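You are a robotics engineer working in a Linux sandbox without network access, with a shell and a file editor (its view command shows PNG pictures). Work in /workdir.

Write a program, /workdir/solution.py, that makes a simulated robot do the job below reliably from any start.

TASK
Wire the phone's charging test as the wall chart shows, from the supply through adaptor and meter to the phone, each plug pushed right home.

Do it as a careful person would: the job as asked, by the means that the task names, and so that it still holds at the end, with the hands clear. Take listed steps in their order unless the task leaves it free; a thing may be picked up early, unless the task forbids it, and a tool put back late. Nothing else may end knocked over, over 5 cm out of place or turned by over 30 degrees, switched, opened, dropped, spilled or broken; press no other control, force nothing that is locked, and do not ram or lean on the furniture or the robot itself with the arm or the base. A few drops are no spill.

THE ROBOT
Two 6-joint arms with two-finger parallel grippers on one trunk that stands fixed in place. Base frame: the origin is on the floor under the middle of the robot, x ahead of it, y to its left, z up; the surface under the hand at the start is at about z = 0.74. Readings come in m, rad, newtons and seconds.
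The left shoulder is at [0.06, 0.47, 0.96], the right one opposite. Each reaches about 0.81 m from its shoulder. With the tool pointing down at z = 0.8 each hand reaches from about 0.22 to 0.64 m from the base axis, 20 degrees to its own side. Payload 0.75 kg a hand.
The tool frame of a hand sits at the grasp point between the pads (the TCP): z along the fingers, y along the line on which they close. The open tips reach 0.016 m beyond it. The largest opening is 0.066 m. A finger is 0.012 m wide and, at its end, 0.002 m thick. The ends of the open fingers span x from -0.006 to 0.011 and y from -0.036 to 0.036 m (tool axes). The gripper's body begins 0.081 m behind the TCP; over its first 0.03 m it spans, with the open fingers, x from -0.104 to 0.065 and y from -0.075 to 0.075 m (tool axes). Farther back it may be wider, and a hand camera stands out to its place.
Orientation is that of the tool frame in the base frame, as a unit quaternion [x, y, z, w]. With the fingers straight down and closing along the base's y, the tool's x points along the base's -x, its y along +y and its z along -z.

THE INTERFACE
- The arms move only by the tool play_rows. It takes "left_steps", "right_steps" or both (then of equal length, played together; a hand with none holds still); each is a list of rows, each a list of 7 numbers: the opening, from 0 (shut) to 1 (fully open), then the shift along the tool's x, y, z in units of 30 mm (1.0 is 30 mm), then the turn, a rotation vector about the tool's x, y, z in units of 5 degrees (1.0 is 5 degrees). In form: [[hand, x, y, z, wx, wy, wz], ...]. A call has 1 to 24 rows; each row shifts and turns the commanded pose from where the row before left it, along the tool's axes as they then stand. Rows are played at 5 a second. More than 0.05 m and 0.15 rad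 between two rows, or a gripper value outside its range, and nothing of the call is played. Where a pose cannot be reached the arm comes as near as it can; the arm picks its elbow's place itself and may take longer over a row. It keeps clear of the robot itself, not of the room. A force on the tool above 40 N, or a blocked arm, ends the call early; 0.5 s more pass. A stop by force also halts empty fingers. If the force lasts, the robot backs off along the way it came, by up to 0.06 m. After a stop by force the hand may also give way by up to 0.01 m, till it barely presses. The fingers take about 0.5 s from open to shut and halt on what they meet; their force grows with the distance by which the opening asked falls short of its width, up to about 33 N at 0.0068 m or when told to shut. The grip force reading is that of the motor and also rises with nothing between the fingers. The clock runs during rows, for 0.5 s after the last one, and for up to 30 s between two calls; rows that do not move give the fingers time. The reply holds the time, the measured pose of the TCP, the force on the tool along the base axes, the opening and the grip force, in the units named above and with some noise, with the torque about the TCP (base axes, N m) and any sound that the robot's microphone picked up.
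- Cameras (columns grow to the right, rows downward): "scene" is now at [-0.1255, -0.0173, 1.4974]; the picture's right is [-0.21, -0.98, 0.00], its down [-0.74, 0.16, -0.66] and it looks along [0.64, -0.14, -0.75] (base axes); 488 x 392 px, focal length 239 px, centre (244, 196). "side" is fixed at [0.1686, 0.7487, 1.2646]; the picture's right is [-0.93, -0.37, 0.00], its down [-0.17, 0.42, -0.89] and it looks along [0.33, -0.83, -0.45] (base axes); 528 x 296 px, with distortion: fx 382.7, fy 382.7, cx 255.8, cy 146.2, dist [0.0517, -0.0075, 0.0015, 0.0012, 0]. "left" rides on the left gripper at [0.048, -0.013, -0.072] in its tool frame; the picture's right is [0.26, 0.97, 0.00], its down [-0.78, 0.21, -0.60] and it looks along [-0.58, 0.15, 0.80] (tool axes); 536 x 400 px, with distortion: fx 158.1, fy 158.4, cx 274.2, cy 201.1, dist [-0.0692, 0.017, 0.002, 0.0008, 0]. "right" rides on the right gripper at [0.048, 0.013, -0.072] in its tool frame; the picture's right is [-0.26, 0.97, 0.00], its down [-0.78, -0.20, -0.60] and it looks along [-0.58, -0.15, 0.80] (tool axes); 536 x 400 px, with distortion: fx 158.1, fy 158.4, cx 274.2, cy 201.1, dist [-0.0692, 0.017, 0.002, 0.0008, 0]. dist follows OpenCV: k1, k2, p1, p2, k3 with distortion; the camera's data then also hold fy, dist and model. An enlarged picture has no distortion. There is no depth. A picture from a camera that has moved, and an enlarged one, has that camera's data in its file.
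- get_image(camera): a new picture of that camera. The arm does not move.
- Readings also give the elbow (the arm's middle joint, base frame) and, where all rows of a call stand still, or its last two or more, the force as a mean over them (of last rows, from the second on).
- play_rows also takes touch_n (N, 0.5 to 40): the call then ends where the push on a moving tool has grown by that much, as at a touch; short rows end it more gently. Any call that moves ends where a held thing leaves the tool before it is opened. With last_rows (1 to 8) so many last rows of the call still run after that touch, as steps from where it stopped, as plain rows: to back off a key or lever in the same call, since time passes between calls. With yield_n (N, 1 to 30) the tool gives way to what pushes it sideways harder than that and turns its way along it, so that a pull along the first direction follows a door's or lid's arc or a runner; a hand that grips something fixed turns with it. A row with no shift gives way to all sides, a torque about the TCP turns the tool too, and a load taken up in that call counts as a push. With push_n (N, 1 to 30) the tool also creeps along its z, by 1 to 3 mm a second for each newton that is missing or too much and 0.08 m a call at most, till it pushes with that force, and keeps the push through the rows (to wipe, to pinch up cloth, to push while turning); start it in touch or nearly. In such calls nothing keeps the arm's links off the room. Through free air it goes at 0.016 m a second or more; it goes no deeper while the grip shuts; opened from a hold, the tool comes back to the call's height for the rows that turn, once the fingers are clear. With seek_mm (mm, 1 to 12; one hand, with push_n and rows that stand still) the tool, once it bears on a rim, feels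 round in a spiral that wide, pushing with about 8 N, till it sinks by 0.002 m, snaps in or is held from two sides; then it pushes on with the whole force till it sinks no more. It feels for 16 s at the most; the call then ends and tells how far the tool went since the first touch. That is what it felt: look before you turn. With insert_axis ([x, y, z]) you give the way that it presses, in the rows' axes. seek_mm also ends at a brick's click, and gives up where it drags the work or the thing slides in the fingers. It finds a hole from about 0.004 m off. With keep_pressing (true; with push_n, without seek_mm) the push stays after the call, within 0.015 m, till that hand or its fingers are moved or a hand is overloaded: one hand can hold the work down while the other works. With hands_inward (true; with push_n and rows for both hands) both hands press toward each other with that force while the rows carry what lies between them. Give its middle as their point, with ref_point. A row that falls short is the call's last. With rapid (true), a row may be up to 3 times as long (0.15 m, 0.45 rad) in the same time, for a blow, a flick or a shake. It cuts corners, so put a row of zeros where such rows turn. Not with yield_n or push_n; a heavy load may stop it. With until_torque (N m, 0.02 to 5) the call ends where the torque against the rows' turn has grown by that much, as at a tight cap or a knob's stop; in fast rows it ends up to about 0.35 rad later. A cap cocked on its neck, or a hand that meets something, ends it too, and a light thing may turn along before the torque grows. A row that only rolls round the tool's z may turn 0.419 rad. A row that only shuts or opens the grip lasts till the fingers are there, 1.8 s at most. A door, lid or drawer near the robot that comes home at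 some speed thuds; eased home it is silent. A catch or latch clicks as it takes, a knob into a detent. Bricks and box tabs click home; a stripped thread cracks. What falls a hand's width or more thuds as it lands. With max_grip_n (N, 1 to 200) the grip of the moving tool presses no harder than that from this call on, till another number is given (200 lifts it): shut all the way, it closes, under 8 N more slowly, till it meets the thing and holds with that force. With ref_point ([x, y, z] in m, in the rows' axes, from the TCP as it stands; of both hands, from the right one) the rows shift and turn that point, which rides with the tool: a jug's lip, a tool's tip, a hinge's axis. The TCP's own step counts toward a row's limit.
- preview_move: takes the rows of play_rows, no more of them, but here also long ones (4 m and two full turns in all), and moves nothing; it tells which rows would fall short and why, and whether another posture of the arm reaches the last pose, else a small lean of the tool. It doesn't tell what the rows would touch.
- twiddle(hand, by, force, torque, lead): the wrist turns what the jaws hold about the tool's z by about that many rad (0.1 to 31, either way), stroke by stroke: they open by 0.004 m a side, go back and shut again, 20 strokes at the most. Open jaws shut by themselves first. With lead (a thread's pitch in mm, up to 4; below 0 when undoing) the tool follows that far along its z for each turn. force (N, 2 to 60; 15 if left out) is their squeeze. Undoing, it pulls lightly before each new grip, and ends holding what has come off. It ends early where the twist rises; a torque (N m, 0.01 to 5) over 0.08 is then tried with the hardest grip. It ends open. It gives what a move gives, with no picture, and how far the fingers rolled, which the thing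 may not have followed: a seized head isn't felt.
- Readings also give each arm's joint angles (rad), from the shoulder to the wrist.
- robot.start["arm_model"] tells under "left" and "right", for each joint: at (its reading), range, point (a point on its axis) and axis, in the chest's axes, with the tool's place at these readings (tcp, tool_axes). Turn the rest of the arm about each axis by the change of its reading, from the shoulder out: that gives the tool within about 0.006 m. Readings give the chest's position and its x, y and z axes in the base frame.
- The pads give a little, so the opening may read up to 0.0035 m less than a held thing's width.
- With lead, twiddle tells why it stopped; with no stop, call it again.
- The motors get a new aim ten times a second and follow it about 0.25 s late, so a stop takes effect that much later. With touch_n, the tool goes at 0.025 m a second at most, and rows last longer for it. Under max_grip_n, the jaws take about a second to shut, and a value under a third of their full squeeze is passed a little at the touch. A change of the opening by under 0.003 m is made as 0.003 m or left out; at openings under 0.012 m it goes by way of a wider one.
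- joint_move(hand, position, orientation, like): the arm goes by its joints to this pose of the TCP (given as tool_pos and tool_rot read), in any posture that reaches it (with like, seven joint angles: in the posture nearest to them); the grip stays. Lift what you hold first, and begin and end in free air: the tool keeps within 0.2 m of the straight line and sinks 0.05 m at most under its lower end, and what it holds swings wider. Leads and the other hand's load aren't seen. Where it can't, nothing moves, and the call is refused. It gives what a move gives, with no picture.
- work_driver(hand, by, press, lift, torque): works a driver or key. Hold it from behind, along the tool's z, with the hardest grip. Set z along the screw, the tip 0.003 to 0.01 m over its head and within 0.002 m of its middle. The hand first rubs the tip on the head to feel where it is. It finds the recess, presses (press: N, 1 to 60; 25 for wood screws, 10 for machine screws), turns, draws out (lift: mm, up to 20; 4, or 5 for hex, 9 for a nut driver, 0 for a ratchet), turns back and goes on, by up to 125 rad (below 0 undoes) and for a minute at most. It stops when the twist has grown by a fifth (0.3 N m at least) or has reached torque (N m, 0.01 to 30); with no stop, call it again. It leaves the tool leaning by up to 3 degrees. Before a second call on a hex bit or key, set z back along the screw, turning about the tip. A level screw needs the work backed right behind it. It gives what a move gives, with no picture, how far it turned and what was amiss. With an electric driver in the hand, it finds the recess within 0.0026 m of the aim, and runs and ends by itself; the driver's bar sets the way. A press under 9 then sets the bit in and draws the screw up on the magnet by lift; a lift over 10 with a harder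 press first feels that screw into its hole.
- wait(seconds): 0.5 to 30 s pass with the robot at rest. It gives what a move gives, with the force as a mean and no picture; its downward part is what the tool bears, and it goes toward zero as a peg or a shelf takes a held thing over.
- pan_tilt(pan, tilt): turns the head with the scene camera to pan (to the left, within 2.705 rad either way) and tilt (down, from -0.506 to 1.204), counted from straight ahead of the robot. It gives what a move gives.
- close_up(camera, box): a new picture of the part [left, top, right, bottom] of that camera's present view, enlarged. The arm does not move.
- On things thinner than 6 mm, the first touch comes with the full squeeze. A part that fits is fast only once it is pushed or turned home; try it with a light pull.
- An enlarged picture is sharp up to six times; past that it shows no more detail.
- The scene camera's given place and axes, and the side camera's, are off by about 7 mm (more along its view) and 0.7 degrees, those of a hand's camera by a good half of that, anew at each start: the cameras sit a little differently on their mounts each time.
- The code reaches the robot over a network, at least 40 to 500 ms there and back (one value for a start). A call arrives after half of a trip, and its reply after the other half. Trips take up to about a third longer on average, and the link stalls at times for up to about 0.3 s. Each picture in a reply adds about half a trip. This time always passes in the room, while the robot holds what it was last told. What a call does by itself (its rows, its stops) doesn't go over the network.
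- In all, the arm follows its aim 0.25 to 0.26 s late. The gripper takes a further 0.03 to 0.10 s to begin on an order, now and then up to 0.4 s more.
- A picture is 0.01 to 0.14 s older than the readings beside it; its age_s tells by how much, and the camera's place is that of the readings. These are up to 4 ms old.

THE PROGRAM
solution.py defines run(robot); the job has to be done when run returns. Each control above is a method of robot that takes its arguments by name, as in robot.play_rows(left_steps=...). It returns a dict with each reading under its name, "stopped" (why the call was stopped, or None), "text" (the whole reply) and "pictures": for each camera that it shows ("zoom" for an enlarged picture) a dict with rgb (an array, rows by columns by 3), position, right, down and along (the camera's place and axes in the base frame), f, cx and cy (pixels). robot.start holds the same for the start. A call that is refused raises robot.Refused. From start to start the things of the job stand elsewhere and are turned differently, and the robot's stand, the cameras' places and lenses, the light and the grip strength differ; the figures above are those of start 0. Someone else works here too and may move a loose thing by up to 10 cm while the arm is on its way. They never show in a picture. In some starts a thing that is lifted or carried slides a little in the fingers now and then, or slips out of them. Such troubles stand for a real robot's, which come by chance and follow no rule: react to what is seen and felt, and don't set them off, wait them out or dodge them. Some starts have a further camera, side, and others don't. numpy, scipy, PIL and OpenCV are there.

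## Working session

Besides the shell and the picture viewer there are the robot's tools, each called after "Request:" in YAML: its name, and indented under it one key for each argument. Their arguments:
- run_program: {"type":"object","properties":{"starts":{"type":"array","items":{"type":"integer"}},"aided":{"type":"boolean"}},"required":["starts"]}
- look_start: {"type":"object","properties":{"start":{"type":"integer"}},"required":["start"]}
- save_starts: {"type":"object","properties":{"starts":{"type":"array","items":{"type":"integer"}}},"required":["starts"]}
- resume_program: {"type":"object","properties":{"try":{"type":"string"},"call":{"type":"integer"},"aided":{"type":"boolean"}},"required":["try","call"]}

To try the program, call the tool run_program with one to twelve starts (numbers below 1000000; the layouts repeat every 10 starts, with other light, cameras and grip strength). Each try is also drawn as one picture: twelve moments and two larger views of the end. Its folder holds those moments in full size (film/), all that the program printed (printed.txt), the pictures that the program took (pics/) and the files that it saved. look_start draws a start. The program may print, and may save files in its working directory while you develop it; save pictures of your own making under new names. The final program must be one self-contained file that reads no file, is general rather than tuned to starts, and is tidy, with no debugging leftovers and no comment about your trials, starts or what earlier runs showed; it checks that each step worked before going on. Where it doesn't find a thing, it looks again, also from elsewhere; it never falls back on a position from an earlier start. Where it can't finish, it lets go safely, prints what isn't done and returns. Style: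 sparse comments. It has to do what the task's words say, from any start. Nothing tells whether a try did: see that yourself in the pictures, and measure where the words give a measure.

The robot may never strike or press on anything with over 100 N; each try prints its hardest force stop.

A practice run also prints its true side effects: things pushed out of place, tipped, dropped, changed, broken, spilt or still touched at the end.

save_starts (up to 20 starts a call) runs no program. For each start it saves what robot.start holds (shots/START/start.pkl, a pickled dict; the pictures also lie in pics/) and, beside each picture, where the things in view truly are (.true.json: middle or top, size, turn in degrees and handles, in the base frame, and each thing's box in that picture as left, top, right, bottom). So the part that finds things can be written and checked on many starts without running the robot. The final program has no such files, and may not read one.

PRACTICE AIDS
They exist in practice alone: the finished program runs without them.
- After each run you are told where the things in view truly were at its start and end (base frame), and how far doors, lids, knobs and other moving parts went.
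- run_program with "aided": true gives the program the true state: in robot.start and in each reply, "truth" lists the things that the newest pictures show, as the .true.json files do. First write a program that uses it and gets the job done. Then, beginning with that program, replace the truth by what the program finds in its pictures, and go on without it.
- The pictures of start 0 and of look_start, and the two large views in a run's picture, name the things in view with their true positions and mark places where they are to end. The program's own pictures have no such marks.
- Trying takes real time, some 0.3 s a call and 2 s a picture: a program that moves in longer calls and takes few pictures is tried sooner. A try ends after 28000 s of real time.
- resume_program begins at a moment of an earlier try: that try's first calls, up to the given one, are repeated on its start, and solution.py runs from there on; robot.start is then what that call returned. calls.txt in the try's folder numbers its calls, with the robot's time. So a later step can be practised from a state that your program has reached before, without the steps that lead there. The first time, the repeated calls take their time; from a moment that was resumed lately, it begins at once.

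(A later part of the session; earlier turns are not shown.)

```bash
cd /workdir; cat dev/p6_hand.py dev/p9_dbg.py
```

```text
# ---------------------------------------------------------------- a hand with its camera

PAD = MM * np.array([3.7, 0, 15.5])
ROLLS = ((0, 0, 0), (22, 0, 0), (-22, 0, 0), (45, 0, 0))
SPOTS = plane(*[np.arange(-10, 11) * 0.2 * MM] * 2, 0)[..., :2].reshape(-1, 2)
SLIPS = ((0, 0, 0), (0, 20, 0), (0, -20, 0), (25, 0, 0), (-25, 0, 0))


class Hold:
    """A way of taking a plug. The fingers lean by pitch; where they come twisted against the plug, they turn it
    straight as they close. `taken` and `held` are its poses in the tool's frame before and after that."""

    def __init__(self, cost, pitch, twist=0, flip=0):
        self.cost, self.twist = cost + (twist / 45) ** 2 + abs(twist) / 200, twist * DEG
        self.taken, self.held = (inv(GRIP_POINT @ pose(-axes @ PAD, axes))
                                 for axes in (tool_axes(pitch * DEG, yaw * DEG) for yaw in (flip + twist, flip)))

    def opening(self, plug):
        return plug.width / np.cos(self.twist) + 0.016 + 0.016 * abs(np.tan(self.twist))


class Hand(Arm):
    """Poses here are as the joints read them, which is up to some centimetres and degrees off the truth.
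    So every aim is taken from the hand's own camera."""

    def __init__(self, robot, side):
        super().__init__(robot, side)
        self.camera = Camera(robot, side, self)
        self.off_place, self.off_axes = np.zeros(3), np.eye(3)
        self.colour = self.plug = self.step = self.place = None
        self.meant = self.seen = self.held = None

    def reading(self, tool):
        """What the joints are expected to read when the tool truly has this pose."""
        return pose(tool[:3, 3] + self.off_place, self.off_axes @ tool[:3, :3])

    @property
    def truly(self):
        return pose(self.pose[:3, 3] - self.off_place, self.off_axes.T @ self.pose[:3, :3])

    def stand_over(self, x, y, pitch=0.0):
        self.jump(self.posture_for(pose((x, y, 0.94), tool_axes(pitch)), (0.8, 0.4, 1.4, 0, 1.3, 0.8)))

    def calibrate(self):
        """Finds how the camera sits on the hand from where it sees the finger tips."""
        camera = self.camera
        for x, y in ((0.33, 0.16), (0.30, 0.22), (0.34, 0.10), (0.28, 0.14)):
            self.stand_over(x, self.sign * y)
            self.grip(0.04)
            view = camera.zoom(carry(self.pose, PAD), 0.45)
            fit = search([view], Fingers(self.gap), inv(camera.mount), spread(4, 0.4, camera.mount), 8, COARSE)
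            sketch("fingers", view, fit, fit.state)  #dbg
            if fit.support()[0] > 0.5:
                camera.mount = inv(fit.pose)
                break
        self.jump(self.rest)

    # ---- picking up and putting down

    def sight(self, view, guess, depth):
        """The fit of a loose plug whose distance from the camera may be off by depth."""
        along_view = np.r_[depth * unit(carry(inv(guess), view.pose[:3, 3])), 0, 0, 0]
        doubt = np.c_[spread(3, (*self.plug.tilt_doubt, 8), GRIP_POINT), along_view]
        return find_plug(view, self.colour, self.plug, inv(view.pose) @ guess, doubt, ROLLS)

    def to_grasp(self, view, fit, expected):
        """The pose by which to take a sighted plug, and the roll from there that is left to the fingers."""
        sketch("sight", view, fit, ((view.pose @ fit.pose)[:3, 3] - expected[:3, 3]) / MM, rotvec(inv(expected) @ view.pose @ fit.pose) / DEG, fit.size / MM)  #dbg
        if fit.support()[0] < self.plug.least_support:
            raise Setback("the %s is not where it was" % self.plug)
        seen = view.pose @ fit.pose
        if seen[:3, 0] @ expected[:3, 0] < np.cos(35 * DEG) or abs(seen[2, 3] - expected[2, 3]) > 0.035:
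            raise Setback("the %s has moved" % self.plug)
        _, aside, up = seen[:3, :3].T @ self.off_axes[:, 2]
        roll, most = np.arctan2(aside, up), self.plug.most_roll
        rest = roll - np.clip(roll, -most, most)
        return seen @ rolled(-rest), rest

    def grasp(self, colour, plug, place, hold, posture):
        """Takes the plug, or the piece of cord, that the head camera has seen at place."""
        camera, taken = self.camera, hold.taken
        self.colour, self.plug, self.opening = colour, plug, hold.opening(plug)
        lying = self.reading(place @ inv(taken)) @ taken
        hover = self.posture_for(shifted(lying @ pose(-0.012 * rot(hold.twist * Z)[:, 0]) @ inv(taken), 0.06 * Z), posture)
        self.jump(np.r_[self.rest[:3], hover[3:]])
        self.follow(self.sweep(hover, self.forward(hover)[0][:3, 3] + (-0.04, 0, 0.14)), 0.035)

        view = camera.hide_fingers(camera.zoom(lying[:3, 3], 0.6))
        guesses = [guess for middle in Overview([view], lying[:3, 3], (0.08, 0.08)).matches(plug, colour)
                   for guess in either_way(middle, plug) if guess[:3, 0] @ lying[:3, 0] > 0.8 and apart(guess, lying) < plug.stray]
        fits = [self.sight(view, guess, 10 * MM) for guess in sorted(guesses, key=partial(apart, lying))[:2]]
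        if all(fit.support()[0] < plug.least_support + 0.15 for fit in fits):
            fits.append(self.sight(view, lying, 10 * MM))
        lying, roll = self.to_grasp(view, max(fits, key=lambda fit: fit.merit), lying)
        self.go(lying @ pose((-0.004, 0, 0.032)) @ inv(taken))
        for _ in range(4):
            self.arrive(lying @ pose(0.015 * Z) @ inv(taken), -Z, 0.015)
            view = camera.hide_fingers(camera.zoom(carry(lying, -0.015 * X), 0.42))
            lying, roll = self.to_grasp(view, self.sight(view, lying @ rolled(roll), 4 * MM), lying)
            off = step_of(inv(lying) @ self.pose @ taken)
            note("PREGRASP", off[:3] / MM, off[3:] / DEG)  #dbg
            if np.abs(off[:2]).max() < 3 * MM and np.abs(off[3:]).max() < 5 * DEG:
                break
        self.settle(*(lying @ pose((height - plug.height / 2) * Z) @ inv(taken) for height in plug.grip_heights))
        self.grip(0)
        note("gap", self.gap / MM, self.force)  #dbg
        if not plug.height - 2.8 * MM < self.gap < plug.width + 1.6 * MM:
            raise Setback("the fingers have not closed on the %s" % plug)
        # A plug that is caught on edge is laid down aslant, so that it falls flat.
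        self.seen = self.held = hold.held
        self.meant = hold.held @ rolled(np.copysign(35 * DEG, roll) * (self.gap < plug.width - 3 * MM))
        self.off_place = self.pose[:3, 3] - (place @ inv(taken))[:3, 3]

    def lift(self):
        self.go(shifted(self.pose, (-0.005, 0, 0.03)), pace=0.01)

    def lay(self, tool, posture):
        """Sets down what is held, with the tool truly at this pose."""
        goal = self.reading(tool)
        self.follow(self.sweep(self.posture_for(shifted(goal, 0.03 * Z), posture)), 0.015)
        self.settle(*(shifted(goal, height * MM * Z) for height in (10, 5, 1)))

    def let_go(self):
        """Opens, draws back along the fingers and leaves the scene."""
        self.held = None
        for height in (0.13, 0.06, 0.2):
            try:
                self.grip(max(self.opening, self.gap + 0.012))
                if self.pose[2, 3] < TABLE + 0.12:
                    self.follow([self.solve(self.pose @ pose((-0.005, 0, -0.03)), self.q, strict=False)], 0.02)
                above = np.minimum(self.pose[:3, 3] + (-0.04, 0, height), (1, 1, 1.1))
                return self.follow(self.sweep(np.r_[self.rest[:3], self.q[3:]], above), 0.035)
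            except Setback as setback:
                print(setback)

    def see_held(self, view=None):
        """Finds how the plug lies in the fingers; it may have slid or turned."""
        plug, mount, fresh = self.plug, self.camera.mount, view is None
        view = view or self.camera.zoom(carry(self.pose, PAD), 0.45)
        if self.gap < plug.height - 3 * MM:
            self.held = None
            raise Setback("the plug has slipped out")
        if self.gap < plug.width - 3 * MM:
            raise Setback("the plug is not held by its sides")
        fingers = [Solid(body) for body in Fingers(self.gap).bodies[:2]]
        plug.screen = lambda points: np.any([body.hides(carry(mount, points), mount[:3, 3]) for body in fingers], 0)
        grip, fits = self.seen @ GRIP_POINT, []
        start = inv(mount) @ pose(grip[:3, 3] * (1, 0, 1), rot(grip[1, 0] * np.cross(Y, grip[:3, 0])) @ grip[:3, :3]) @ inv(GRIP_POINT)
        if not fresh:
            doubt = spread((0.7, 0.25, 0.4), (0.5, 2, 0.45), GRIP_POINT)
            fits = [Fit([view], plug, start, doubt, reaches) for reaches in ((2, 1.5, 1.2), (6, 4, 2, 1.2))]
        if all(fit.support()[0] < 0.74 for fit in fits):
            fits.append(search([view], plug, start, spread((3, 0.25, 2), (1.5, 7, 0.45), GRIP_POINT), 5, COARSE))
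        fit = max(fits, key=lambda fit: fit.score)
        if fit.support()[0] < 0.74:
            other = find_plug(view, self.colour, plug, start, spread((5, 0.4, 3), (6, 9, 0.6), GRIP_POINT), SLIPS)
            fit = other if other.merit > fit.merit + 4 else fit
        plug.screen = None
        change = step_of(inv(self.seen) @ mount @ fit.pose)  #dbg
        sketch("held", view, fit, change[:3] / MM, change[3:] / DEG)  #dbg
        if fit.support()[0] < 0.6:
            raise Setback("the plug does not lie well in the fingers")
        self.seen = self.held = mount @ fit.pose
        if plug is TEST:
            self.held = self.seen @ rolled(np.arctan2(self.seen[1, 2], self.seen[1, 1]))

    # ---- plugging in

    @property
    def socket(self):
        return self.place @ self.step.mouth

    def tool_for(self, depth, aside=(0, 0), socket=None):
        """The tool's pose with the pin's tip so deep in the socket."""
        socket = self.socket if socket is None else socket
        return socket @ pose((depth - self.plug.pin, *aside)) @ inv(self.held)

    def look(self, mm=1.2, deg=0.3):
        """Finds plug and device in one picture. Gives the shift and turn of the pin's tip from the socket's mouth."""
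        camera, plug, device, far = self.camera, self.plug, self.step.device, mm > 4
        view = camera.zoom(carry(self.socket, 0.01 * Z), 0.75) if far else camera.zoom(carry(self.pose, PAD + 0.01 * X), 0.55)
        self.see_held(view)
        camera.hide_fingers(view)
        for part in (plug.body, plug.sleeve, plug.cord, plug.metal):
            view.hide(carry(inv(camera.mount) @ self.seen, part.corners), 0.004)
        fit = find_device(view, device, self.place, spread(mm, deg, self.step.mouth), 8 if far else 3, COARSE if far else COARSE[1:])
        if fit.support()[0] < 0.6:
            other = find_device(view, device, self.place, spread(mm + 6, deg + 1.2, self.step.mouth), 8, COARSE)
            note("WIDER", fit.support(), fit.merit, other.support(), other.merit)  #dbg
            fit = other if other.merit > fit.merit + 6 else fit
        change = step_of(inv(self.socket) @ view.pose @ fit.pose @ self.step.mouth)  #dbg
        sketch("device", view, fit, change[:3] / MM, change[3:] / DEG, fit.support(self.step.label))  #dbg
        if fit.support()[0] < 0.36:
            raise Setback("the %s is not seen from the hand" % device.name)
        self.place = view.pose @ fit.pose
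        off = step_of(inv(self.socket) @ self.pose @ self.held @ pose(plug.pin * X))
        keep(self, view)  #dbg
        note("OFF", off[:3] / MM, off[3:] / DEG, self.force)  #dbg
        return off

    def bring(self, step, posture, check_room):
        """Carries the plug to a place before the socket."""
        self.step = step
        truly = self.place = step.device.pose
        tool = self.tool_for(-0.04, (0, 0.07))
        self.place = self.reading(tool) @ inv(tool) @ truly
        self.follow(self.sweep(self.posture_for(self.reading(tool), posture), self.pose[:3, 3] + (-0.008, 0, 0.045)), 0.02)
        self.look(12, 3)
        check_room()
        self.go(self.tool_for(-0.035))
        self.arrive(self.tool_for(-0.018), self.socket[:3, 0])
        self.look(4, 1.5)
        tool = truly @ inv(self.place) @ self.pose
        self.off_place, self.off_axes = self.pose[:3, 3] - tool[:3, 3], self.pose[:3, :3] @ tool[:3, :3].T

    def tap(self, socket, depth, newtons):
        """Draws back, then goes straight to this depth and presses."""
        goal = self.tool_for(depth, socket=socket)
        start, end = self.posture_for(self.tool_for(min(depth, 0) - 6 * MM, socket=socket)), self.posture_for(goal)
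        way = np.sign(end - start)
        back, ahead = self.sag - way * self.FRICTION, self.sag + way * self.FRICTION
        run_up = way * np.maximum(0.4 * np.abs(end - start), self.FRICTION)
        aims = [(self.aim + start + back) / 2, start + back, start - run_up + back, start - run_up + back,
                start - run_up / 2 + ahead, start + ahead]
        aims += [start + (end - start) * share + ahead for share in (0.25, 0.5, 0.7, 0.85, 0.95, 1)]
        if newtons:
            aims += [self.pressing(goal, newtons * share * socket[:3, 0], self.held[:3, 3], way) for share in (0.3, 0.7, 1)]
        if not self.play(aims, None if newtons else end):
            raise Setback("the %s hand met something" % self.side)

    def push_home(self, off):
        """Pushes along the pin, harder step by step, until the plug snaps in or is seen to be right in."""
        axis, pin = self.socket[:3, 0], self.plug.pin
        way = np.sign(np.linalg.solve(self.forward(self.q)[1], np.r_[axis, 0, 0, 0]))

        def press(depth, newtons):
            note("PUSH", newtons)  #dbg
            return self.ease_to(self.pressing(self.tool_for(depth), newtons * axis, self.held[:3, 3], way))

        self.robot.snapped = False
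        for newtons, least in zip(range(8, 30, 3), (0.6, 1, 1, 1, 2.5, 2.5, 2.5, 2.5)):
            through = press(min(off[0] + 3 * MM, pin + MM), newtons)
            off = self.look()
            if np.abs(off[1:3]).max() > 3 * MM or off[0] < least * MM:
                break
            if off[0] > pin - 3 * MM if self.robot.snapped else off[0] > pin - 1.2 * MM and newtons > 15:
                press(pin + 1.5 * MM, 13)
                self.relax(way)
                return True
            if not through or abs(self.force @ axis) > 36:
                break
        self.relax()
        return False

    def plug_in(self, check_room):
        """The pin's tip sticks where it lands and the joints scatter by more than the socket's play,
        so the plug is tapped against the socket until it enters. The aim averages the misses
        and shuns the spots where the pin has met the face."""
        aimed, touching, play = self.socket, False, self.plug.play
        hole = np.exp(-0.5 * np.sum(((SPOTS - 0.2 * MM) / (0.7 * MM)) ** 2, 1))
        enters = np.exp(-np.sum(((SPOTS[:, None] - SPOTS) / play) ** 4, -1))
        for count in range(1, 15):
            check_room()
            depth, target = 2 * MM if touching else -3.5 * MM, pose((0, *SPOTS[np.argmax(enters @ hole)]))
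            commanded = self.tool_for(depth, socket=aimed @ target)
            self.tap(aimed @ target, depth, 5 * touching)
            note("TAP", touching, target[1:3, 3] / MM)  #dbg
            off = self.look(1.2, 0.3 if touching else 0.5)
            miss = step_of(inv(aimed) @ commanded @ inv(self.pose) @ self.socket)
            if touching:
                entered = off[0] > 1.5 * MM and np.abs(off[1:3]).max() < 2.5 * MM
                if (entered or np.all(np.abs(off[1:3] - target[1:3, 3]) < 1.5 * play)) and self.push_home(off):
                    return
                sight = unit(carry(inv(self.socket), self.camera.pose[:3, 3]))
                landed = off[:3] - sight * np.clip(off[0] - 0.3 * MM, -MM, 2.5 * MM) / sight[0]
                hole = hole * (1 - 0.7 * enters[np.linalg.norm(SPOTS - landed[1:], axis=1).argmin()] * (landed[0] > -0.5 * MM))
                miss[:3] = max(-landed[0], 0) - 0.1 * MM, *(miss[1:3] + off[1:3] - landed[1:])
            aimed = aimed @ nudge(miss * max(1 / count, 0.4))
            touching = touching or (count > 1 and np.abs(off[1:3]).max() < 2.5 * MM)
        raise Setback("the plug does not go in")

    def press_in(self, step):
        """Pushes home a plug that was taken where it sat in its socket."""
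        self.step, self.place = step, self.pose @ self.held @ pose(2 * MM * X) @ inv(step.mouth)
        return self.push_home(self.look(4, 2.5))


import pickle as _pk, time as _time, os as _os
np.set_printoptions(precision=2, suppress=True, linewidth=200)
_S = dict(n=0, k=0, log=open("log.txt", "w") if _os.path.basename(_os.getcwd()) != "workdir" else open("/tmp/log.txt", "w"), clock=0, calls=[])


def _fmt(x):
    if isinstance(x, (float, np.floating)):
        return "%.3g" % x
    if isinstance(x, np.ndarray) and x.dtype.kind == "f":
        big = np.abs(x).max() if x.size else 0
        return "[" + " ".join(("%.1f" if big > 3.5 else "%.2f" if big > 0.8 else "%.3f") % v for v in x.ravel()) + "]"
    if isinstance(x, (tuple, list)):
        return "(" + " ".join(_fmt(v) for v in x) + ")"
    return str(x)


def note(*a):
    print("[%d]" % _S["n"], *[_fmt(x) for x in a], file=_S["log"], flush=True)


def record(arm, reply, q, expected):
    _S["calls"].append(dict(n=_S["n"], side=arm.side, aim=arm.aim, q=q, expected=expected, way=arm.way, sag=arm.sag, command=arm.command, stopped=reply["stopped"],
                            **{k: np.array(reply[arm.side + "_" + k]) for k in ("wrist_force", "wrist_torque", "tool_pos", "tool_rot", "opening")}))
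    _pk.dump(_S["calls"], open("moves.pkl", "wb"))


def sketch(name, view, fit, *a):
    _S["k"] += 1
    note("#%d" % _S["k"], name, fit and fit.support(), *a)
    im = (255 * (view.rgb[..., ::-1] / 255.0) ** 0.75).astype(np.uint8)
    im = np.ascontiguousarray(np.where(view.hidden[..., None] > 0, (im * 0.85 + np.array([30, 0, 20])).astype(np.uint8), im))
    if fit:
        for u, g in zip(np.vstack([v.pixels(at) for v, at in fit.drawn] + [np.zeros((0, 2))]), fit.agreement):
            if np.abs(u).max() < 3000:
                cv2.circle(im, (int(u[0] * 8), int(u[1] * 8)), 6, (255, 255, 0) if g > 0.35 else (255, 0, 255), -1, cv2.LINE_AA, 3)
    cv2.imwrite("s%03d_%s.jpg" % (_S["k"], name), im, [cv2.IMWRITE_JPEG_QUALITY, 88])


def picture(job, step, found):
    ov = job.table
    im = np.zeros(ov.source.shape + (3,), np.uint8)
    for k, (v, uv) in enumerate(zip(ov.views, ov.pixels)):
        im[ov.source == k] = sample(v.rgb, uv)[ov.source == k]
    im = np.ascontiguousarray(np.where(ov.seen[..., None], im, im // 3)[::-1, ::-1, ::-1])

    def px(p):
        ij = (np.asarray(p)[:2] - ov.places[0, 0, :2]) / ov.CELL
        return int(round(ov.source.shape[1] - 1 - ij[1])), int(round(ov.source.shape[0] - 1 - ij[0]))
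    for T in found:
        cv2.arrowedLine(im, px(carry(T, 0.016 * X)), px(carry(T, 0.03 * X)), (255, 255, 0), 1, tipLength=0.5)
    cv2.putText(im, "%d %s %s" % (_S["n"], step.colour, step.device.name), (3, 280), 0, 0.5, (255, 255, 255))
    cv2.imwrite("t%04d.jpg" % _S["n"], im, [cv2.IMWRITE_JPEG_QUALITY, 92])


def keep(hand, view):
    _S.setdefault("looks", []).append(dict(n=_S["n"], side=hand.side, mount=hand.camera.mount, pose=hand.pose, seen=hand.seen, held=hand.held, place=hand.place, gap=hand.gap,
                                           device=hand.step.device.name, label=hand.step.label, kind=hand.plug.kind, colour=hand.colour, snapped=hand.robot.snapped))
    _pk.dump(_S["looks"], open("looks.pkl", "wb"))


class watch:
    def __init__(self, robot):
        self._r, self.start, self.Refused = robot, robot.start, robot.Refused

    def __getattr__(self, name):
        def call(**kw):
            r = getattr(self._r, name)(**kw)
            _S["n"] += 1
            _S["clock"] = r.get("clock", _S["clock"])
            extra = [l for l in r["text"].split("\n") if l and not l.startswith(("left", "right", "chest", "head", "clock", "stops so far"))]
            if extra and name in ("play_rows", "joint_move", "wait"):
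                note("TEXT", extra)
            return r
        return call
```

```bash
cd /workdir; cat dev/p7_job.py
```

```text
# ---------------------------------------------------------------- the job

WIRING = [("black", TEST, "supply", "-"), ("black", TEST, "adaptor", "-"),
          ("red", TEST, "supply", "+"), ("red", TEST, "adaptor", "+"),
          ("white", WIDE, "adaptor", "OUT"), ("white", NARROW, "meter", "IN"),
          ("green", WIDE, "meter", "OUT"), ("green", NARROW, "phone", "IN")]
ROUNDS = (10, 18)
DECK_FRONT, DECK_TOP = 0.18, 0.83
HAND = np.array([(x, y, z) for x in np.linspace(-0.104, 0.065, 12) for y in np.linspace(-0.075, 0.075, 9)
                 for z in (-0.081, -0.111)] + [(0.05, y, z) for y in (-0.04, 0.04) for z in (-0.06, -0.15, -0.2)])
Plan = namedtuple("Plan", "cost hand lying hold first target last")


class Step:
    """One plug and the socket that it belongs in."""

    def __init__(self, colour, plug, device, label):
        self.colour, self.plug, self.device, self.label = colour, plug, device, label
        self.mouth, self.tries = pose(device.sockets[label]), 0
        self.seated, self.pressed, self.done = None, False, False

    @property
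    def socket(self):
        return self.device.pose @ self.mouth

    def __str__(self):
        return "%s %s into %s %s" % (self.colour, self.plug, self.device.name, self.label)


class Job:
    def __init__(self, robot):
        self.robot = robot
        self.hands = [Hand(robot, "left"), Hand(robot, "right")]
        self.scene = Camera(robot, "scene")
        self.devices = {device.name: device for device in make_devices()}
        self.steps = [Step(colour, plug, self.devices[name], label) for colour, plug, name, label in WIRING]
        self.table, self.tried = None, []

    # ---- getting ready

    def get_ready(self):
        for pan, tilt in ((0.0, 0.8), (0.12, 0.9), (-0.12, 0.7), (0.0, 0.95)):
            try:
                for hand in self.hands:
                    hand.jump(hand.rest)
                self.survey(pan, tilt)
                for hand in self.hands:
                    hand.calibrate()
                return True
            except Setback as setback:
                note("SETBACK", setback)  #dbg
                print(setback)
        return False

    def survey(self, pan, tilt):
        """Finds the devices with the head camera, and levels that camera by the adaptor."""
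        self.robot.pan_tilt(pan=pan, tilt=tilt)
        wide = View(self.robot.get_image(camera="scene")["pictures"]["scene"])
        self.scene.mount = wide.pose
        grid = plane(np.arange(0.3, 0.8, 0.004), np.arange(-0.6, 0.6, 0.004), TABLE + 0.05)
        blue = cv2.blur(sample(paint_share(wide, "blue"), wide.pixels(carry(inv(wide.pose), grid))), (38, 30))
        row = pose(grid[blue >= 0.97 * blue.max()].mean(0) - (0.035, 0, 0.05))
        doubt = spread((20, 12, 0), (0, 0, 4))
        for name, aside in (("adaptor", 0), ("meter", -0.194), ("supply", 0.19), ("phone", -0.358)):
            device, guess = self.devices[name], row @ pose(aside * Y)
            view = self.scene.zoom(carry(guess, (0.04, 0, 0.05)), 0.19)
            loose = np.hstack([doubt, spread((4, 4, 6), 0.5, inv(guess) @ view.pose) * (name == "adaptor")])
            fit = find_device(view, device, guess, loose, 8, (10, 8, 6, 4, 3, 2, 1.5))
            sketch(name, view, fit, (view.pose @ fit.pose)[:3, 3], guess[:3, 3])  #dbg
            if fit.support()[0] < 0.35:
                raise Setback("the %s is not found" % name)
            device.pose = levelled(view.pose @ fit.pose, TABLE)
            if name == "adaptor":
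                self.scene.mount = device.pose @ inv(fit.pose)
                row, doubt = device.pose, spread((6, 8, 1), (0.2, 0.2, 1))

    # ---- finding plugs

    def obstacles(self):
        """Frame and corners of the deck, the devices and the plugs that are in."""
        return ([(np.eye(4), (0.05, -0.7, 0.7), (DECK_FRONT, 0.7, DECK_TOP))]
                + [(device.pose, device.low, device.high) for device in self.devices.values()]
                + [(step.socket, (-0.035, -0.006, -0.003), (0, 0.006, 0.003)) for step in self.steps if step.done])

    def overview(self, views, y, reach):
        for view, (frame, low, high) in product(views, self.obstacles()):
            view.hide(carry(inv(view.pose) @ frame, list(product(*zip(low, high)))), 0.005)
        return Overview(views, (0.39, y, TABLE + 4 * MM), (0.2, reach))

    def lead(self, colour):
        return [step for step in self.steps if step.colour == colour]

    def lead_middle(self, colour):
        return np.mean([carry(step.socket, -0.085 * X) for step in self.lead(colour)], 0)

    def spot(self, step, table, depth=1):
        """The poses of the loose plugs that suit this step; their height may be off by depth (mm)."""
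        lead = self.lead(step.colour)
        loose = [other.plug for other in lead if other.seated is None or other is step]
        doubt, plugs = spread((3, 2, depth), (3, 3, 8), GRIP_POINT), []
        for middle in table.matches(lead[-1].plug, step.colour)[:4]:
            view = table.view_at(middle[:3, 3])
            fits = {kind: find_plug(view, step.colour, kind, inv(view.pose) @ either_way(middle, kind)[0], doubt, ROLLS)
                    for kind in set(loose)}
            fit, supports = fits[step.plug], [fit.support()[0] for fit in fits.values()]
            sketch("spot", view, fit, table.scores[:4], max(supports), (view.pose @ fit.pose)[:3, 3], heading(view.pose @ fit.pose) / DEG)  #dbg
            if max(supports) > 0.66 and all(apart(middle, other) > 0.015 for other, _, _ in plugs):
                place = levelled(view.pose @ fit.pose, TABLE + step.plug.height / 2)
                plugs.append((middle, fit.support()[0] - np.mean(supports), place))
            if len(plugs) == len(loose):
                break
        least = max(suits for _, suits, _ in plugs) if len(plugs) == len(loose) else 0
        return [place for _, suits, place in plugs if suits >= least]

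    def look_over(self, step, *asides):
        y = self.lead_middle(step.colour)[1]
        views = [self.scene.zoom(np.array([0.385, y + aside, TABLE]), 0.21) for aside in asides]
        self.table = self.overview(views, y, max(asides) + 0.2)

    def find(self, step):
        """Looks in the head's overview, then farther to the sides, then with a hand from above."""
        found = self.spot(step, self.table)
        picture(self, step, found)  #dbg
        if not found:
            self.look_over(step, -0.38, -0.12, 0.12, 0.38)
            found = self.spot(step, self.table)
        if found:
            return found
        y = self.lead_middle(step.colour)[1] + (0, 0.1, -0.1)[step.tries % 3]
        hand = self.hands[int(y < 0)]
        try:
            hand.stand_over(0.36, y, -15 * DEG)
            view = hand.camera.hide_fingers(hand.camera.zoom(np.array([0.36, y, TABLE]), 0.9))
            return self.spot(step, self.overview([view], y, 0.25), 6)
        finally:
            hand.jump(hand.rest)

    def hindrance(self, step, place):
        """The colour of another lead that lies where the fingers would close on this plug, or None."""
        area, colour = max((self.table.beside(step.plug, place, other.colour), other.colour)
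                           for other in self.steps if other.colour != step.colour)
        note("beside", colour, area)  #dbg
        return colour if area > 30 else None

    def cord_pieces(self, colour, near):
        """Pieces of a lead's cord that lie in the open, those nearest to a point first."""
        pieces = [either_way(levelled(middle, TABLE + CORD.height / 2), CORD)[0] for middle in self.table.matches(CORD, colour)
                  if all(apart(middle, step.socket) > 0.1 for step in self.lead(colour) if step.done)]
        return sorted(pieces, key=lambda piece: np.linalg.norm(carry(piece, -CORD.length / 2 * X) - near))

    def free_places(self, step):
        """Bare places on the mat, before the lead's two sockets, at which to lay its plug."""
        middle, places = self.lead_middle(step.colour), self.table.places + 0.015 * X
        bare = cv2.blur(self.table.paint("mat"), (30, 44))
        worth = bare - np.sum(((places - middle)[..., :2] / (0.12, 0.25)) ** 2, -1)
        peaks = np.argwhere(worth >= cv2.dilate(worth, np.ones((9, 9), np.uint8)))
        best = [places[i, j] for i, j in sorted(peaks, key=lambda k: -worth[tuple(k)])[:2]] + [middle, middle - 0.03 * X]
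        return [pose((x, y, TABLE + step.plug.height / 2), step.socket[:3, :3]) for x, y, _ in best]

    def check(self, step):
        """Looks whether and how the step's plug sits in its socket. One that seems a hair short is to be pressed once more."""
        view = self.scene.zoom(carry(step.socket, 0.01 * Z), 0.16)
        step.device.plugs[step.label] = step.plug
        device = find_device(view, step.device, step.device.pose, spread(1.5, 0.2, step.mouth), 2)
        socket = device.pose @ step.mouth
        fit = find_plug(view, step.colour, step.plug, socket, spread((4, 0.5, 0.3), (1, 1, 1), GRIP_POINT), ROLLS[:1])
        middle = view.pixels(carry(fit.pose, np.outer(np.linspace(-0.9, -0.1, 9) * step.plug.length, X)))
        painted = sample(paint_share(view, step.colour), middle).mean()
        sketch("seated", view, fit, painted, (inv(socket) @ fit.pose)[:3, 3] / MM, device.support())  #dbg
        if fit.support()[0] + painted > 1.1:
            short = step.plug.sunk - (inv(socket) @ fit.pose)[0, 3]
            step.seated, step.done = step.socket @ inv(socket) @ fit.pose, short < (3 if step.pressed else 1.3) * MM
        else:
            step.seated, step.pressed, step.done = None, False, False
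            del step.device.plugs[step.label]

    # ---- planning

    def clearance(self, tool, gap=0.03):
        points, gaps = carry(tool, np.vstack([HAND] + Fingers(gap).bodies)), []
        for frame, low, high in self.obstacles():
            local = carry(inv(frame), points)
            gaps.append(np.maximum(low - local, local - high).max(1).min())
        return min(gaps)

    @staticmethod
    def strain(arm, q):
        """Grows near the stretched arm, the straight wrist and the joints' limits."""
        margin = np.minimum(q - arm.limits[:, 0], arm.limits[:, 1] - q)[[1, 3, 4, 5]]
        return 4 * max(0, 1.1 - q[2]) ** 2 + 20 * max(0, 0.4 - abs(q[4])) ** 2 + 5 * np.sum(np.maximum(0, 0.6 - margin) ** 2)

    def onward(self, hand, first, tool):
        """Cost and posture for each way of going on from posture first to this pose of the tool."""
        ways = []
        for last in hand.postures(hand.reading(tool)):
            a, b, c = (hand.forward(q)[0] for q in (first, (first + last) / 2, last))
            detour = np.linalg.norm([rotvec(inv(a) @ b), rotvec(inv(b) @ c), rotvec(inv(a) @ c)], axis=1) @ (1, 1, -1)
            if first[4] * last[4] > 0 and abs(last[4]) > 0.12 and detour < 0.8:
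                ways.append((self.strain(hand, last) + 0.15 * abs(first[3] - last[3]) + 0.03 * abs(last[3]), last))
        return ways

    def best_plan(self, plug, moves, holds, margin=0.0):
        """The best way of making one of the moves (cost, from, to) and going on by a margin, or None."""
        options = [(hold.cost + cost + apart(lying, target), hold, lying, target) for hold in holds for cost, lying, target in moves]
        best = None
        for cost, hold, lying, target in sorted(options, key=lambda option: option[0]):
            if best and best.cost < cost:
                break
            grasp, end = lying @ inv(hold.taken), target @ inv(hold.held)
            if self.clearance(grasp, hold.opening(plug)) < 5 * MM or self.clearance(end, 0.02) < 3 * MM:
                continue
            for hand in self.hands:
                for first in hand.postures(hand.reading(grasp)):
                    for more, last in self.onward(hand, first, target @ pose(margin * X) @ inv(hold.held)):
                        total = cost + 0.5 * self.strain(hand, first) + more
                        if abs(first[4]) > 0.12 and (not best or total < best.cost):
                            best = Plan(total, hand, lying, hold, first, target, last)
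        return best

    def wariness(self, place):
        """A cost for taking hold where that has been tried before."""
        return sum(apart(place, other) < 0.015 for other in self.tried)

    def has_slack(self, colour, piece, target):
        """Whether a piece of cord can go to target without pulling at the lead's plugs that are in."""
        ends = [step.socket @ pose(-0.035 * X) for step in self.lead(colour) if step.done]
        return sum(apart(target, end) for end in ends) < max(0.23, sum(apart(piece, end) for end in ends))

    # ---- making a plug ready to be taken

    def shift(self, colour, thing, moves):
        """Takes a plug or a piece of cord any way that is possible and lays it elsewhere. False if there is no way."""
        if thing is CORD:
            holds = [Hold(abs(pitch) / 80, pitch, 0, flip) for pitch in (0, 20, -20, 35) for flip in (0, 180)]
            moves = [move for move in moves if self.has_slack(colour, *move[1:])]
        else:
            holds = [Hold(abs(pitch - 25) / 80, pitch, twist, flip) for pitch in (50, 40, 25, 10, -5, -20)
                     for twist in (0, 25, -25, 45, -45) for flip in (0, 180)]
        plan = self.best_plan(thing, [(cost + self.wariness(lying), lying, target) for cost, lying, target in moves], holds)
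        if plan:
            hand, off_place = plan.hand, plan.hand.off_place
            self.tried.append(plan.lying)
            note("plan", plan.hand.side, "shift-%s-%s" % (colour, str(thing)[:4]), plan.cost, plan.hold.held[:3, 0], plan.hold.twist / DEG, plan.first, plan.last, plan.lying[:3, 3], heading(plan.lying) / DEG, plan.target[:3, 3], heading(plan.target) / DEG)  #dbg
            try:
                hand.grasp(colour, thing, plan.lying, plan.hold, plan.first)
                hand.lift()
                hand.lay(plan.target @ inv(hand.meant), plan.last)
            finally:
                hand.off_place = off_place
                hand.let_go()
        return plan is not None

    def clear_away(self, colour, place):
        """Lifts another lead's cord off the plug that lies at place."""
        grip, moves = (place @ GRIP_POINT), []
        for piece, aside in product(self.cord_pieces(colour, grip[:3, 3])[:6], (0.045, -0.045)):
            distance = apart(piece @ GRIP_POINT, grip)
            if distance < 0.075:
                moves.append((20 * distance + (aside * (inv(piece) @ grip)[1, 3] > 0), piece, piece @ pose(aside * Y)))
        return self.shift(colour, CORD, moves)

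    def tow(self, step, place):
        """Takes the plug that lies at place by its cord to a free place, and turns it as far as can be done."""
        cord, moves = self.table.trace(place @ pose(-(step.plug.length + 0.008) * X), step.colour, 18), []
        pieces = [piece for piece in self.cord_pieces(step.colour, cord[2])
                  if np.linalg.norm(cord - carry(piece, -CORD.length / 2 * X), axis=1).min() < 5 * MM]
        for piece, free, share in product(pieces[:8:2], self.free_places(step)[::2], (1, 0.5, 0)):
            turn = heading(inv(place) @ free)
            target = pose(free[:3, 3], rot(share * turn * Z)) @ pose(-place[:3, 3]) @ piece
            moves.append((10 * apart(piece, place) + (1 - share) * abs(turn), piece, target))
        return self.shift(step.colour, CORD, moves)

    def lay_out(self, step, found):
        """Lays an awkwardly lying plug straight."""
        moves = [(0.3 * rank, place, free) for place in found for rank, free in enumerate(self.free_places(step))]
        if not (self.shift(step.colour, step.plug, moves) or any(self.tow(step, place) for place in found)):
            raise Setback("there is no way to take the plug")

    def free_up(self, step, place):
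        """After every other miss at this place: takes away the cord that lies over the plug, or the plug by its own cord."""
        misses = self.wariness(place)
        if misses % 2 == 0:
            return False
        self.tried.append(place)
        colour = self.hindrance(step, place)
        if colour and misses % 4 == 1 and self.clear_away(colour, place):
            return True
        return (colour or misses > 1) and self.tow(step, place)

    def gather(self, step):
        """Draws the outlying part of a lead, whose plug is not in sight, to the middle."""
        middle = self.lead_middle(step.colour)
        moves = [(-apart(piece, pose(middle)), piece, shifted(piece, np.clip(middle - piece[:3, 3], -0.08, 0.08) * (1, 1, 0)))
                 for piece in self.cord_pieces(step.colour, middle)[-8:]]
        if not self.shift(step.colour, CORD, moves):
            raise Setback("the plug is not found")

    # ---- plugging in

    def put_back(self, hand, step):
        """Lays a plug that has not gone in down on the mat."""
        hand.go(hand.pose @ hand.held @ pose(-(step.plug.pin + 0.01) * X) @ inv(hand.held), pace=0.004)
        for place in self.free_places(step):
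            tool = place @ inv(hand.meant)
            for _, posture in self.onward(hand, hand.q, tool):
                if self.clearance(tool) > 5 * MM:
                    return hand.lay(tool, posture)
        x, _, z = carry(hand.truly, PAD)
        hand.lay(shifted(hand.truly, (min(step.socket[0, 3] - 0.08 - x, 0), 0, TABLE + 6 * MM - z)), hand.q)

    def insert(self, step, plan, seated):
        hand = plan.hand
        note("plan", hand.side, "%.0f/%.0f" % (np.arcsin(plan.hold.held[2, 0]) / DEG, plan.hold.twist / DEG), plan.cost, plan.first, plan.last)  #dbg

        def check_room():
            if self.clearance(step.socket @ inv(hand.held), hand.gap) < 0 or hand.held[2, 0] < np.sin(10 * DEG):
                raise Setback("the plug has shifted too far in the fingers")

        try:
            self.tried.append(plan.lying)
            hand.grasp(step.colour, step.plug, plan.lying, plan.hold, plan.first)
            self.tried.pop()
            if not seated:
                hand.lift()
            hand.see_held()
            if not seated:
                hand.bring(step, plan.last, check_room)
            if not (seated and hand.press_in(step)):
                hand.plug_in(check_room)
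        except Setback:
            if hand.held is not None:
                self.put_back(hand, step)
            raise
        finally:
            hand.let_go()

    def connect(self, step):
        """Puts the step's plug in, or does something that brings this nearer."""
        best = (40, 35, 45)[(step.tries - 1) % 3]
        holds = [Hold(abs(pitch - best) / 40, pitch, twist) for twist in (0, 15, -15, 30, -30) for pitch in range(25, 55, 5)]
        self.look_over(step, -0.14, 0.14)
        if step.seated is not None and self.wariness(step.seated) < 2:
            step.pressed = True
            plan = self.best_plan(step.plug, [(0, step.seated, step.socket)], holds[:6], 0.012)
            if not plan:
                self.tried.append(step.seated)
                raise Setback("there is no way to press the plug")
            return self.insert(step, plan, True)
        found = self.find(step)
        if not found:
            return self.gather(step)
        if self.free_up(step, min(found, key=self.wariness)):
            return
        leftmost = max(place[1, 3] for place in found)
        moves = [(6 * (leftmost - place[1, 3]) + self.wariness(place) + bool(self.hindrance(step, place)), place, step.socket)
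                 for place in found]
        plan = self.best_plan(step.plug, moves, holds, 0.012)
        return self.insert(step, plan, False) if plan else self.lay_out(step, found)

    def next_step(self, tries):
        """The first step that is open. At the end, and after a plug has popped, all plugs are looked over first."""
        if self.robot.popped or all(step.done or step.tries >= tries for step in self.steps):
            note("===== check")  #dbg
            self.robot.popped = False
            for step in self.steps:
                if step.done:
                    self.check(step)
        return next((step for step in self.steps if not step.done and step.tries < tries), None)

    def wire(self):
        for tries in ROUNDS:
            for step in iter(partial(self.next_step, tries), None):
                step.tries += 1
                note("=====", step.colour, step.plug.kind, step.device.name, step.label)  #dbg
                try:
                    self.connect(step)
                except Setback as setback:
                    note("SETBACK", setback)  #dbg
                    print("%s: %s" % (step, setback))
                self.check(step)
            if all(step.done for step in self.steps):
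                break


def run(robot):
    robot = watch(robot)  #dbg
    job = Job(Link(robot))
    if job.get_ready():
        job.wire()
    left = [str(step) for step in job.steps if not step.done]
    print("Not done: " + "; ".join(left) if left else "All eight plugs are home.")
```

```bash
cd /workdir; cat dev/seat.py dev/dbg.py dev/sum.py dev/show.sh dev/crops.py; ls runs | tail -30
```

```text
import sys,re; sys.path.insert(0,'/workdir/dev')
from dbg import *
ims=[]
for run in sys.argv[1:]:
    run='/workdir/runs/'+run
    ls=[l for l in open(run+'/log.txt') if ' seated ' in l][-8:]
    for l in ls[:5]:
        n=int(l[1:l.index(']')]); im=cv2.imread(zoomfile(run,n)); h,w=im.shape[:2]
        c=im[h//2-35:h//2+75,w//2-50:w//2+50]; c=(255*(c/255.)**0.6).astype(np.uint8)
        c=cv2.resize(c,None,fx=2.6,fy=2.6,interpolation=cv2.INTER_CUBIC); cv2.putText(c,run[-7:]+' '+re.search(r'\[(\S+) \S+ \S+\] \(',l).group(1),(3,14),0,0.5,(0,255,255),1); ims.append(c)
mont(ims,'/tmp/m.png',5,(260,286))
import sys,json,glob,pickle,os,time
sys.path.insert(0,'/workdir/dev')
import numpy as np, cv2
np.set_printoptions(precision=4, suppress=True, linewidth=170)
from mont import mont
def parts(*names):
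    g={}
    src=''.join(open(f).read() for n in names for f in sorted(glob.glob(f'/workdir/dev/p{n}_*.py')))
    open('/tmp/sol.py','w').write(src)
    exec(compile(src,'/tmp/sol.py','exec'),g)
    return {k:v for k,v in g.items() if not k.startswith('__')}
def load(f):
    p=json.load(open(f.replace('.png','.json')))
    p['rgb']=cv2.imread(f)[...,::-1].copy(); return p
def draw(view,fit=None,k=2,pts=None,gain=1.0,label=None,hid=False):
    im=np.clip(255*(view.rgb[...,::-1]/255.0)**(1/gain),0,255).astype(np.uint8)
    if hid: im=np.where(view.hidden[...,None]>0,(im*0.7+np.array([50,0,50])).astype(np.uint8),im)
    im=cv2.resize(im,None,fx=k,fy=k,interpolation=cv2.INTER_CUBIC)
    def dot(u,c): cv2.circle(im,(int(((u[0]+.5)*k-.5)*8),int(((u[1]+.5)*k-.5)*8)),8,c,-1,cv2.LINE_AA,3)
    for ft in ([] if fit is None else fit if isinstance(fit,list) else [fit]):
        i=0
        for v,at in ft.drawn:
            if v is view:
                for u,a in zip(v.pixels(at),ft.agreement[i:i+len(at)]): dot(u,(255,255,0) if a>0.35 else (255,0,255))
            i+=len(at)
    if pts is not None:
        for u in pts:
            if np.all(np.abs(u)<5000): dot(u,(0,255,0))
    if label: cv2.putText(im,label,(3,16*k),0,0.5*k,(255,255,255),k)
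    return im
def zoomfile(run,call):
    calls=[int(l.split()[0]) for l in open(run+'/calls.txt') if 'close_up' in l]
    return sorted(glob.glob(run+'/pics/*_zoom.png'))[calls.index(call)]
import sys,re,glob
for d in sys.argv[1:]:
    print('##',d)
    cur=None
    for l in list(open(d+'/log.txt'))+['[0] ===== end']:
        n=re.match(r'\[(\d+)\]',l); 
        if not n: continue
        n=int(n.group(1)); t=l.split(' ',1)[1].strip()
        if t.startswith('====='):
            if cur: print(' ',cur['h'],'|',re.sub(r'(?<=[.gl]) (?=[.gl])|(?<=[0-9l]) \.','',' '.join(cur['e'])))
            cur=dict(h='%3d %s'%(n,t[6:]),e=[])
        elif cur is None: continue
        elif t.startswith('plan'): cur['e'].append(t.split()[1][0].upper()+t.split()[2]+'(%s)'%t.split()[3][:3])
        elif ' seated' in t: cur['e'].append('s%s/%s'%(t.split()[2][1:5],re.search(r'\[(\S+)',t).group(1)))
        elif t.startswith('PREGRASP'): cur['e'].append('g')
        elif t.startswith('OFF'): cur['e'].append('.')
        elif t.startswith('TAP True'): cur['e'].append('l')
        elif t.startswith('PUSH'): cur['e'].append('p'+t.split()[1])
        elif t.startswith('TEXT'): cur['e'].append('SNAP' if 'snap' in t else '<%d %s>'%(n,t[6:60]))
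        elif t.startswith(('SETBACK','NOTE')): cur['e'].append('[%d %s]'%(n,t))
        if cur: cur['e']=[x for x in cur['e']]
#!/bin/bash
awk -v a=$2 -v b=$3 '{n=substr($1,2)+0} n>=a&&n<=b' runs/$1/log.txt | grep -E "${4:-OFF|PUSH|plan|gap}" | cut -c1-${5:-150}
import cv2,glob,sys,numpy as np
# run box k...
r='/workdir/runs/'+sys.argv[1]; x,y,w,h=map(int,sys.argv[2].split(','))
ims=[]
for k in map(int,sys.argv[3:]):
    f=glob.glob(r+'/s%03d_*'%k)[0]; im=cv2.imread(f)
    c=im[y:y+h,x:x+w]; c=cv2.resize(c,None,fx=360/w,fy=360/w,interpolation=cv2.INTER_CUBIC)
    c=(255*(c/255.)**0.8).astype(np.uint8)
    cv2.putText(c,f.split('/')[-1],(3,20),0,0.6,(0,255,255),1); ims.append(c)
while len(ims)%4: ims.append(ims[0]*0)
cv2.imwrite('/tmp/m.png',np.vstack([np.hstack(ims[i:i+4]) for i in range(0,len(ims),4)]))
018_start1
018_start2
018_start3
018_start4
018_start5
018_start6
018_start7
018_start8
018_start9
019_start12
019_start14
019_start15
020_start14
020_start15
020_start17
020_start19
021_start16
021_start18
021_start20
021_start21
021_start22
021_start23
022_start16
023_start23
023_start24
023_start25
023_start26
023_start27
023_start28
024_start26
```

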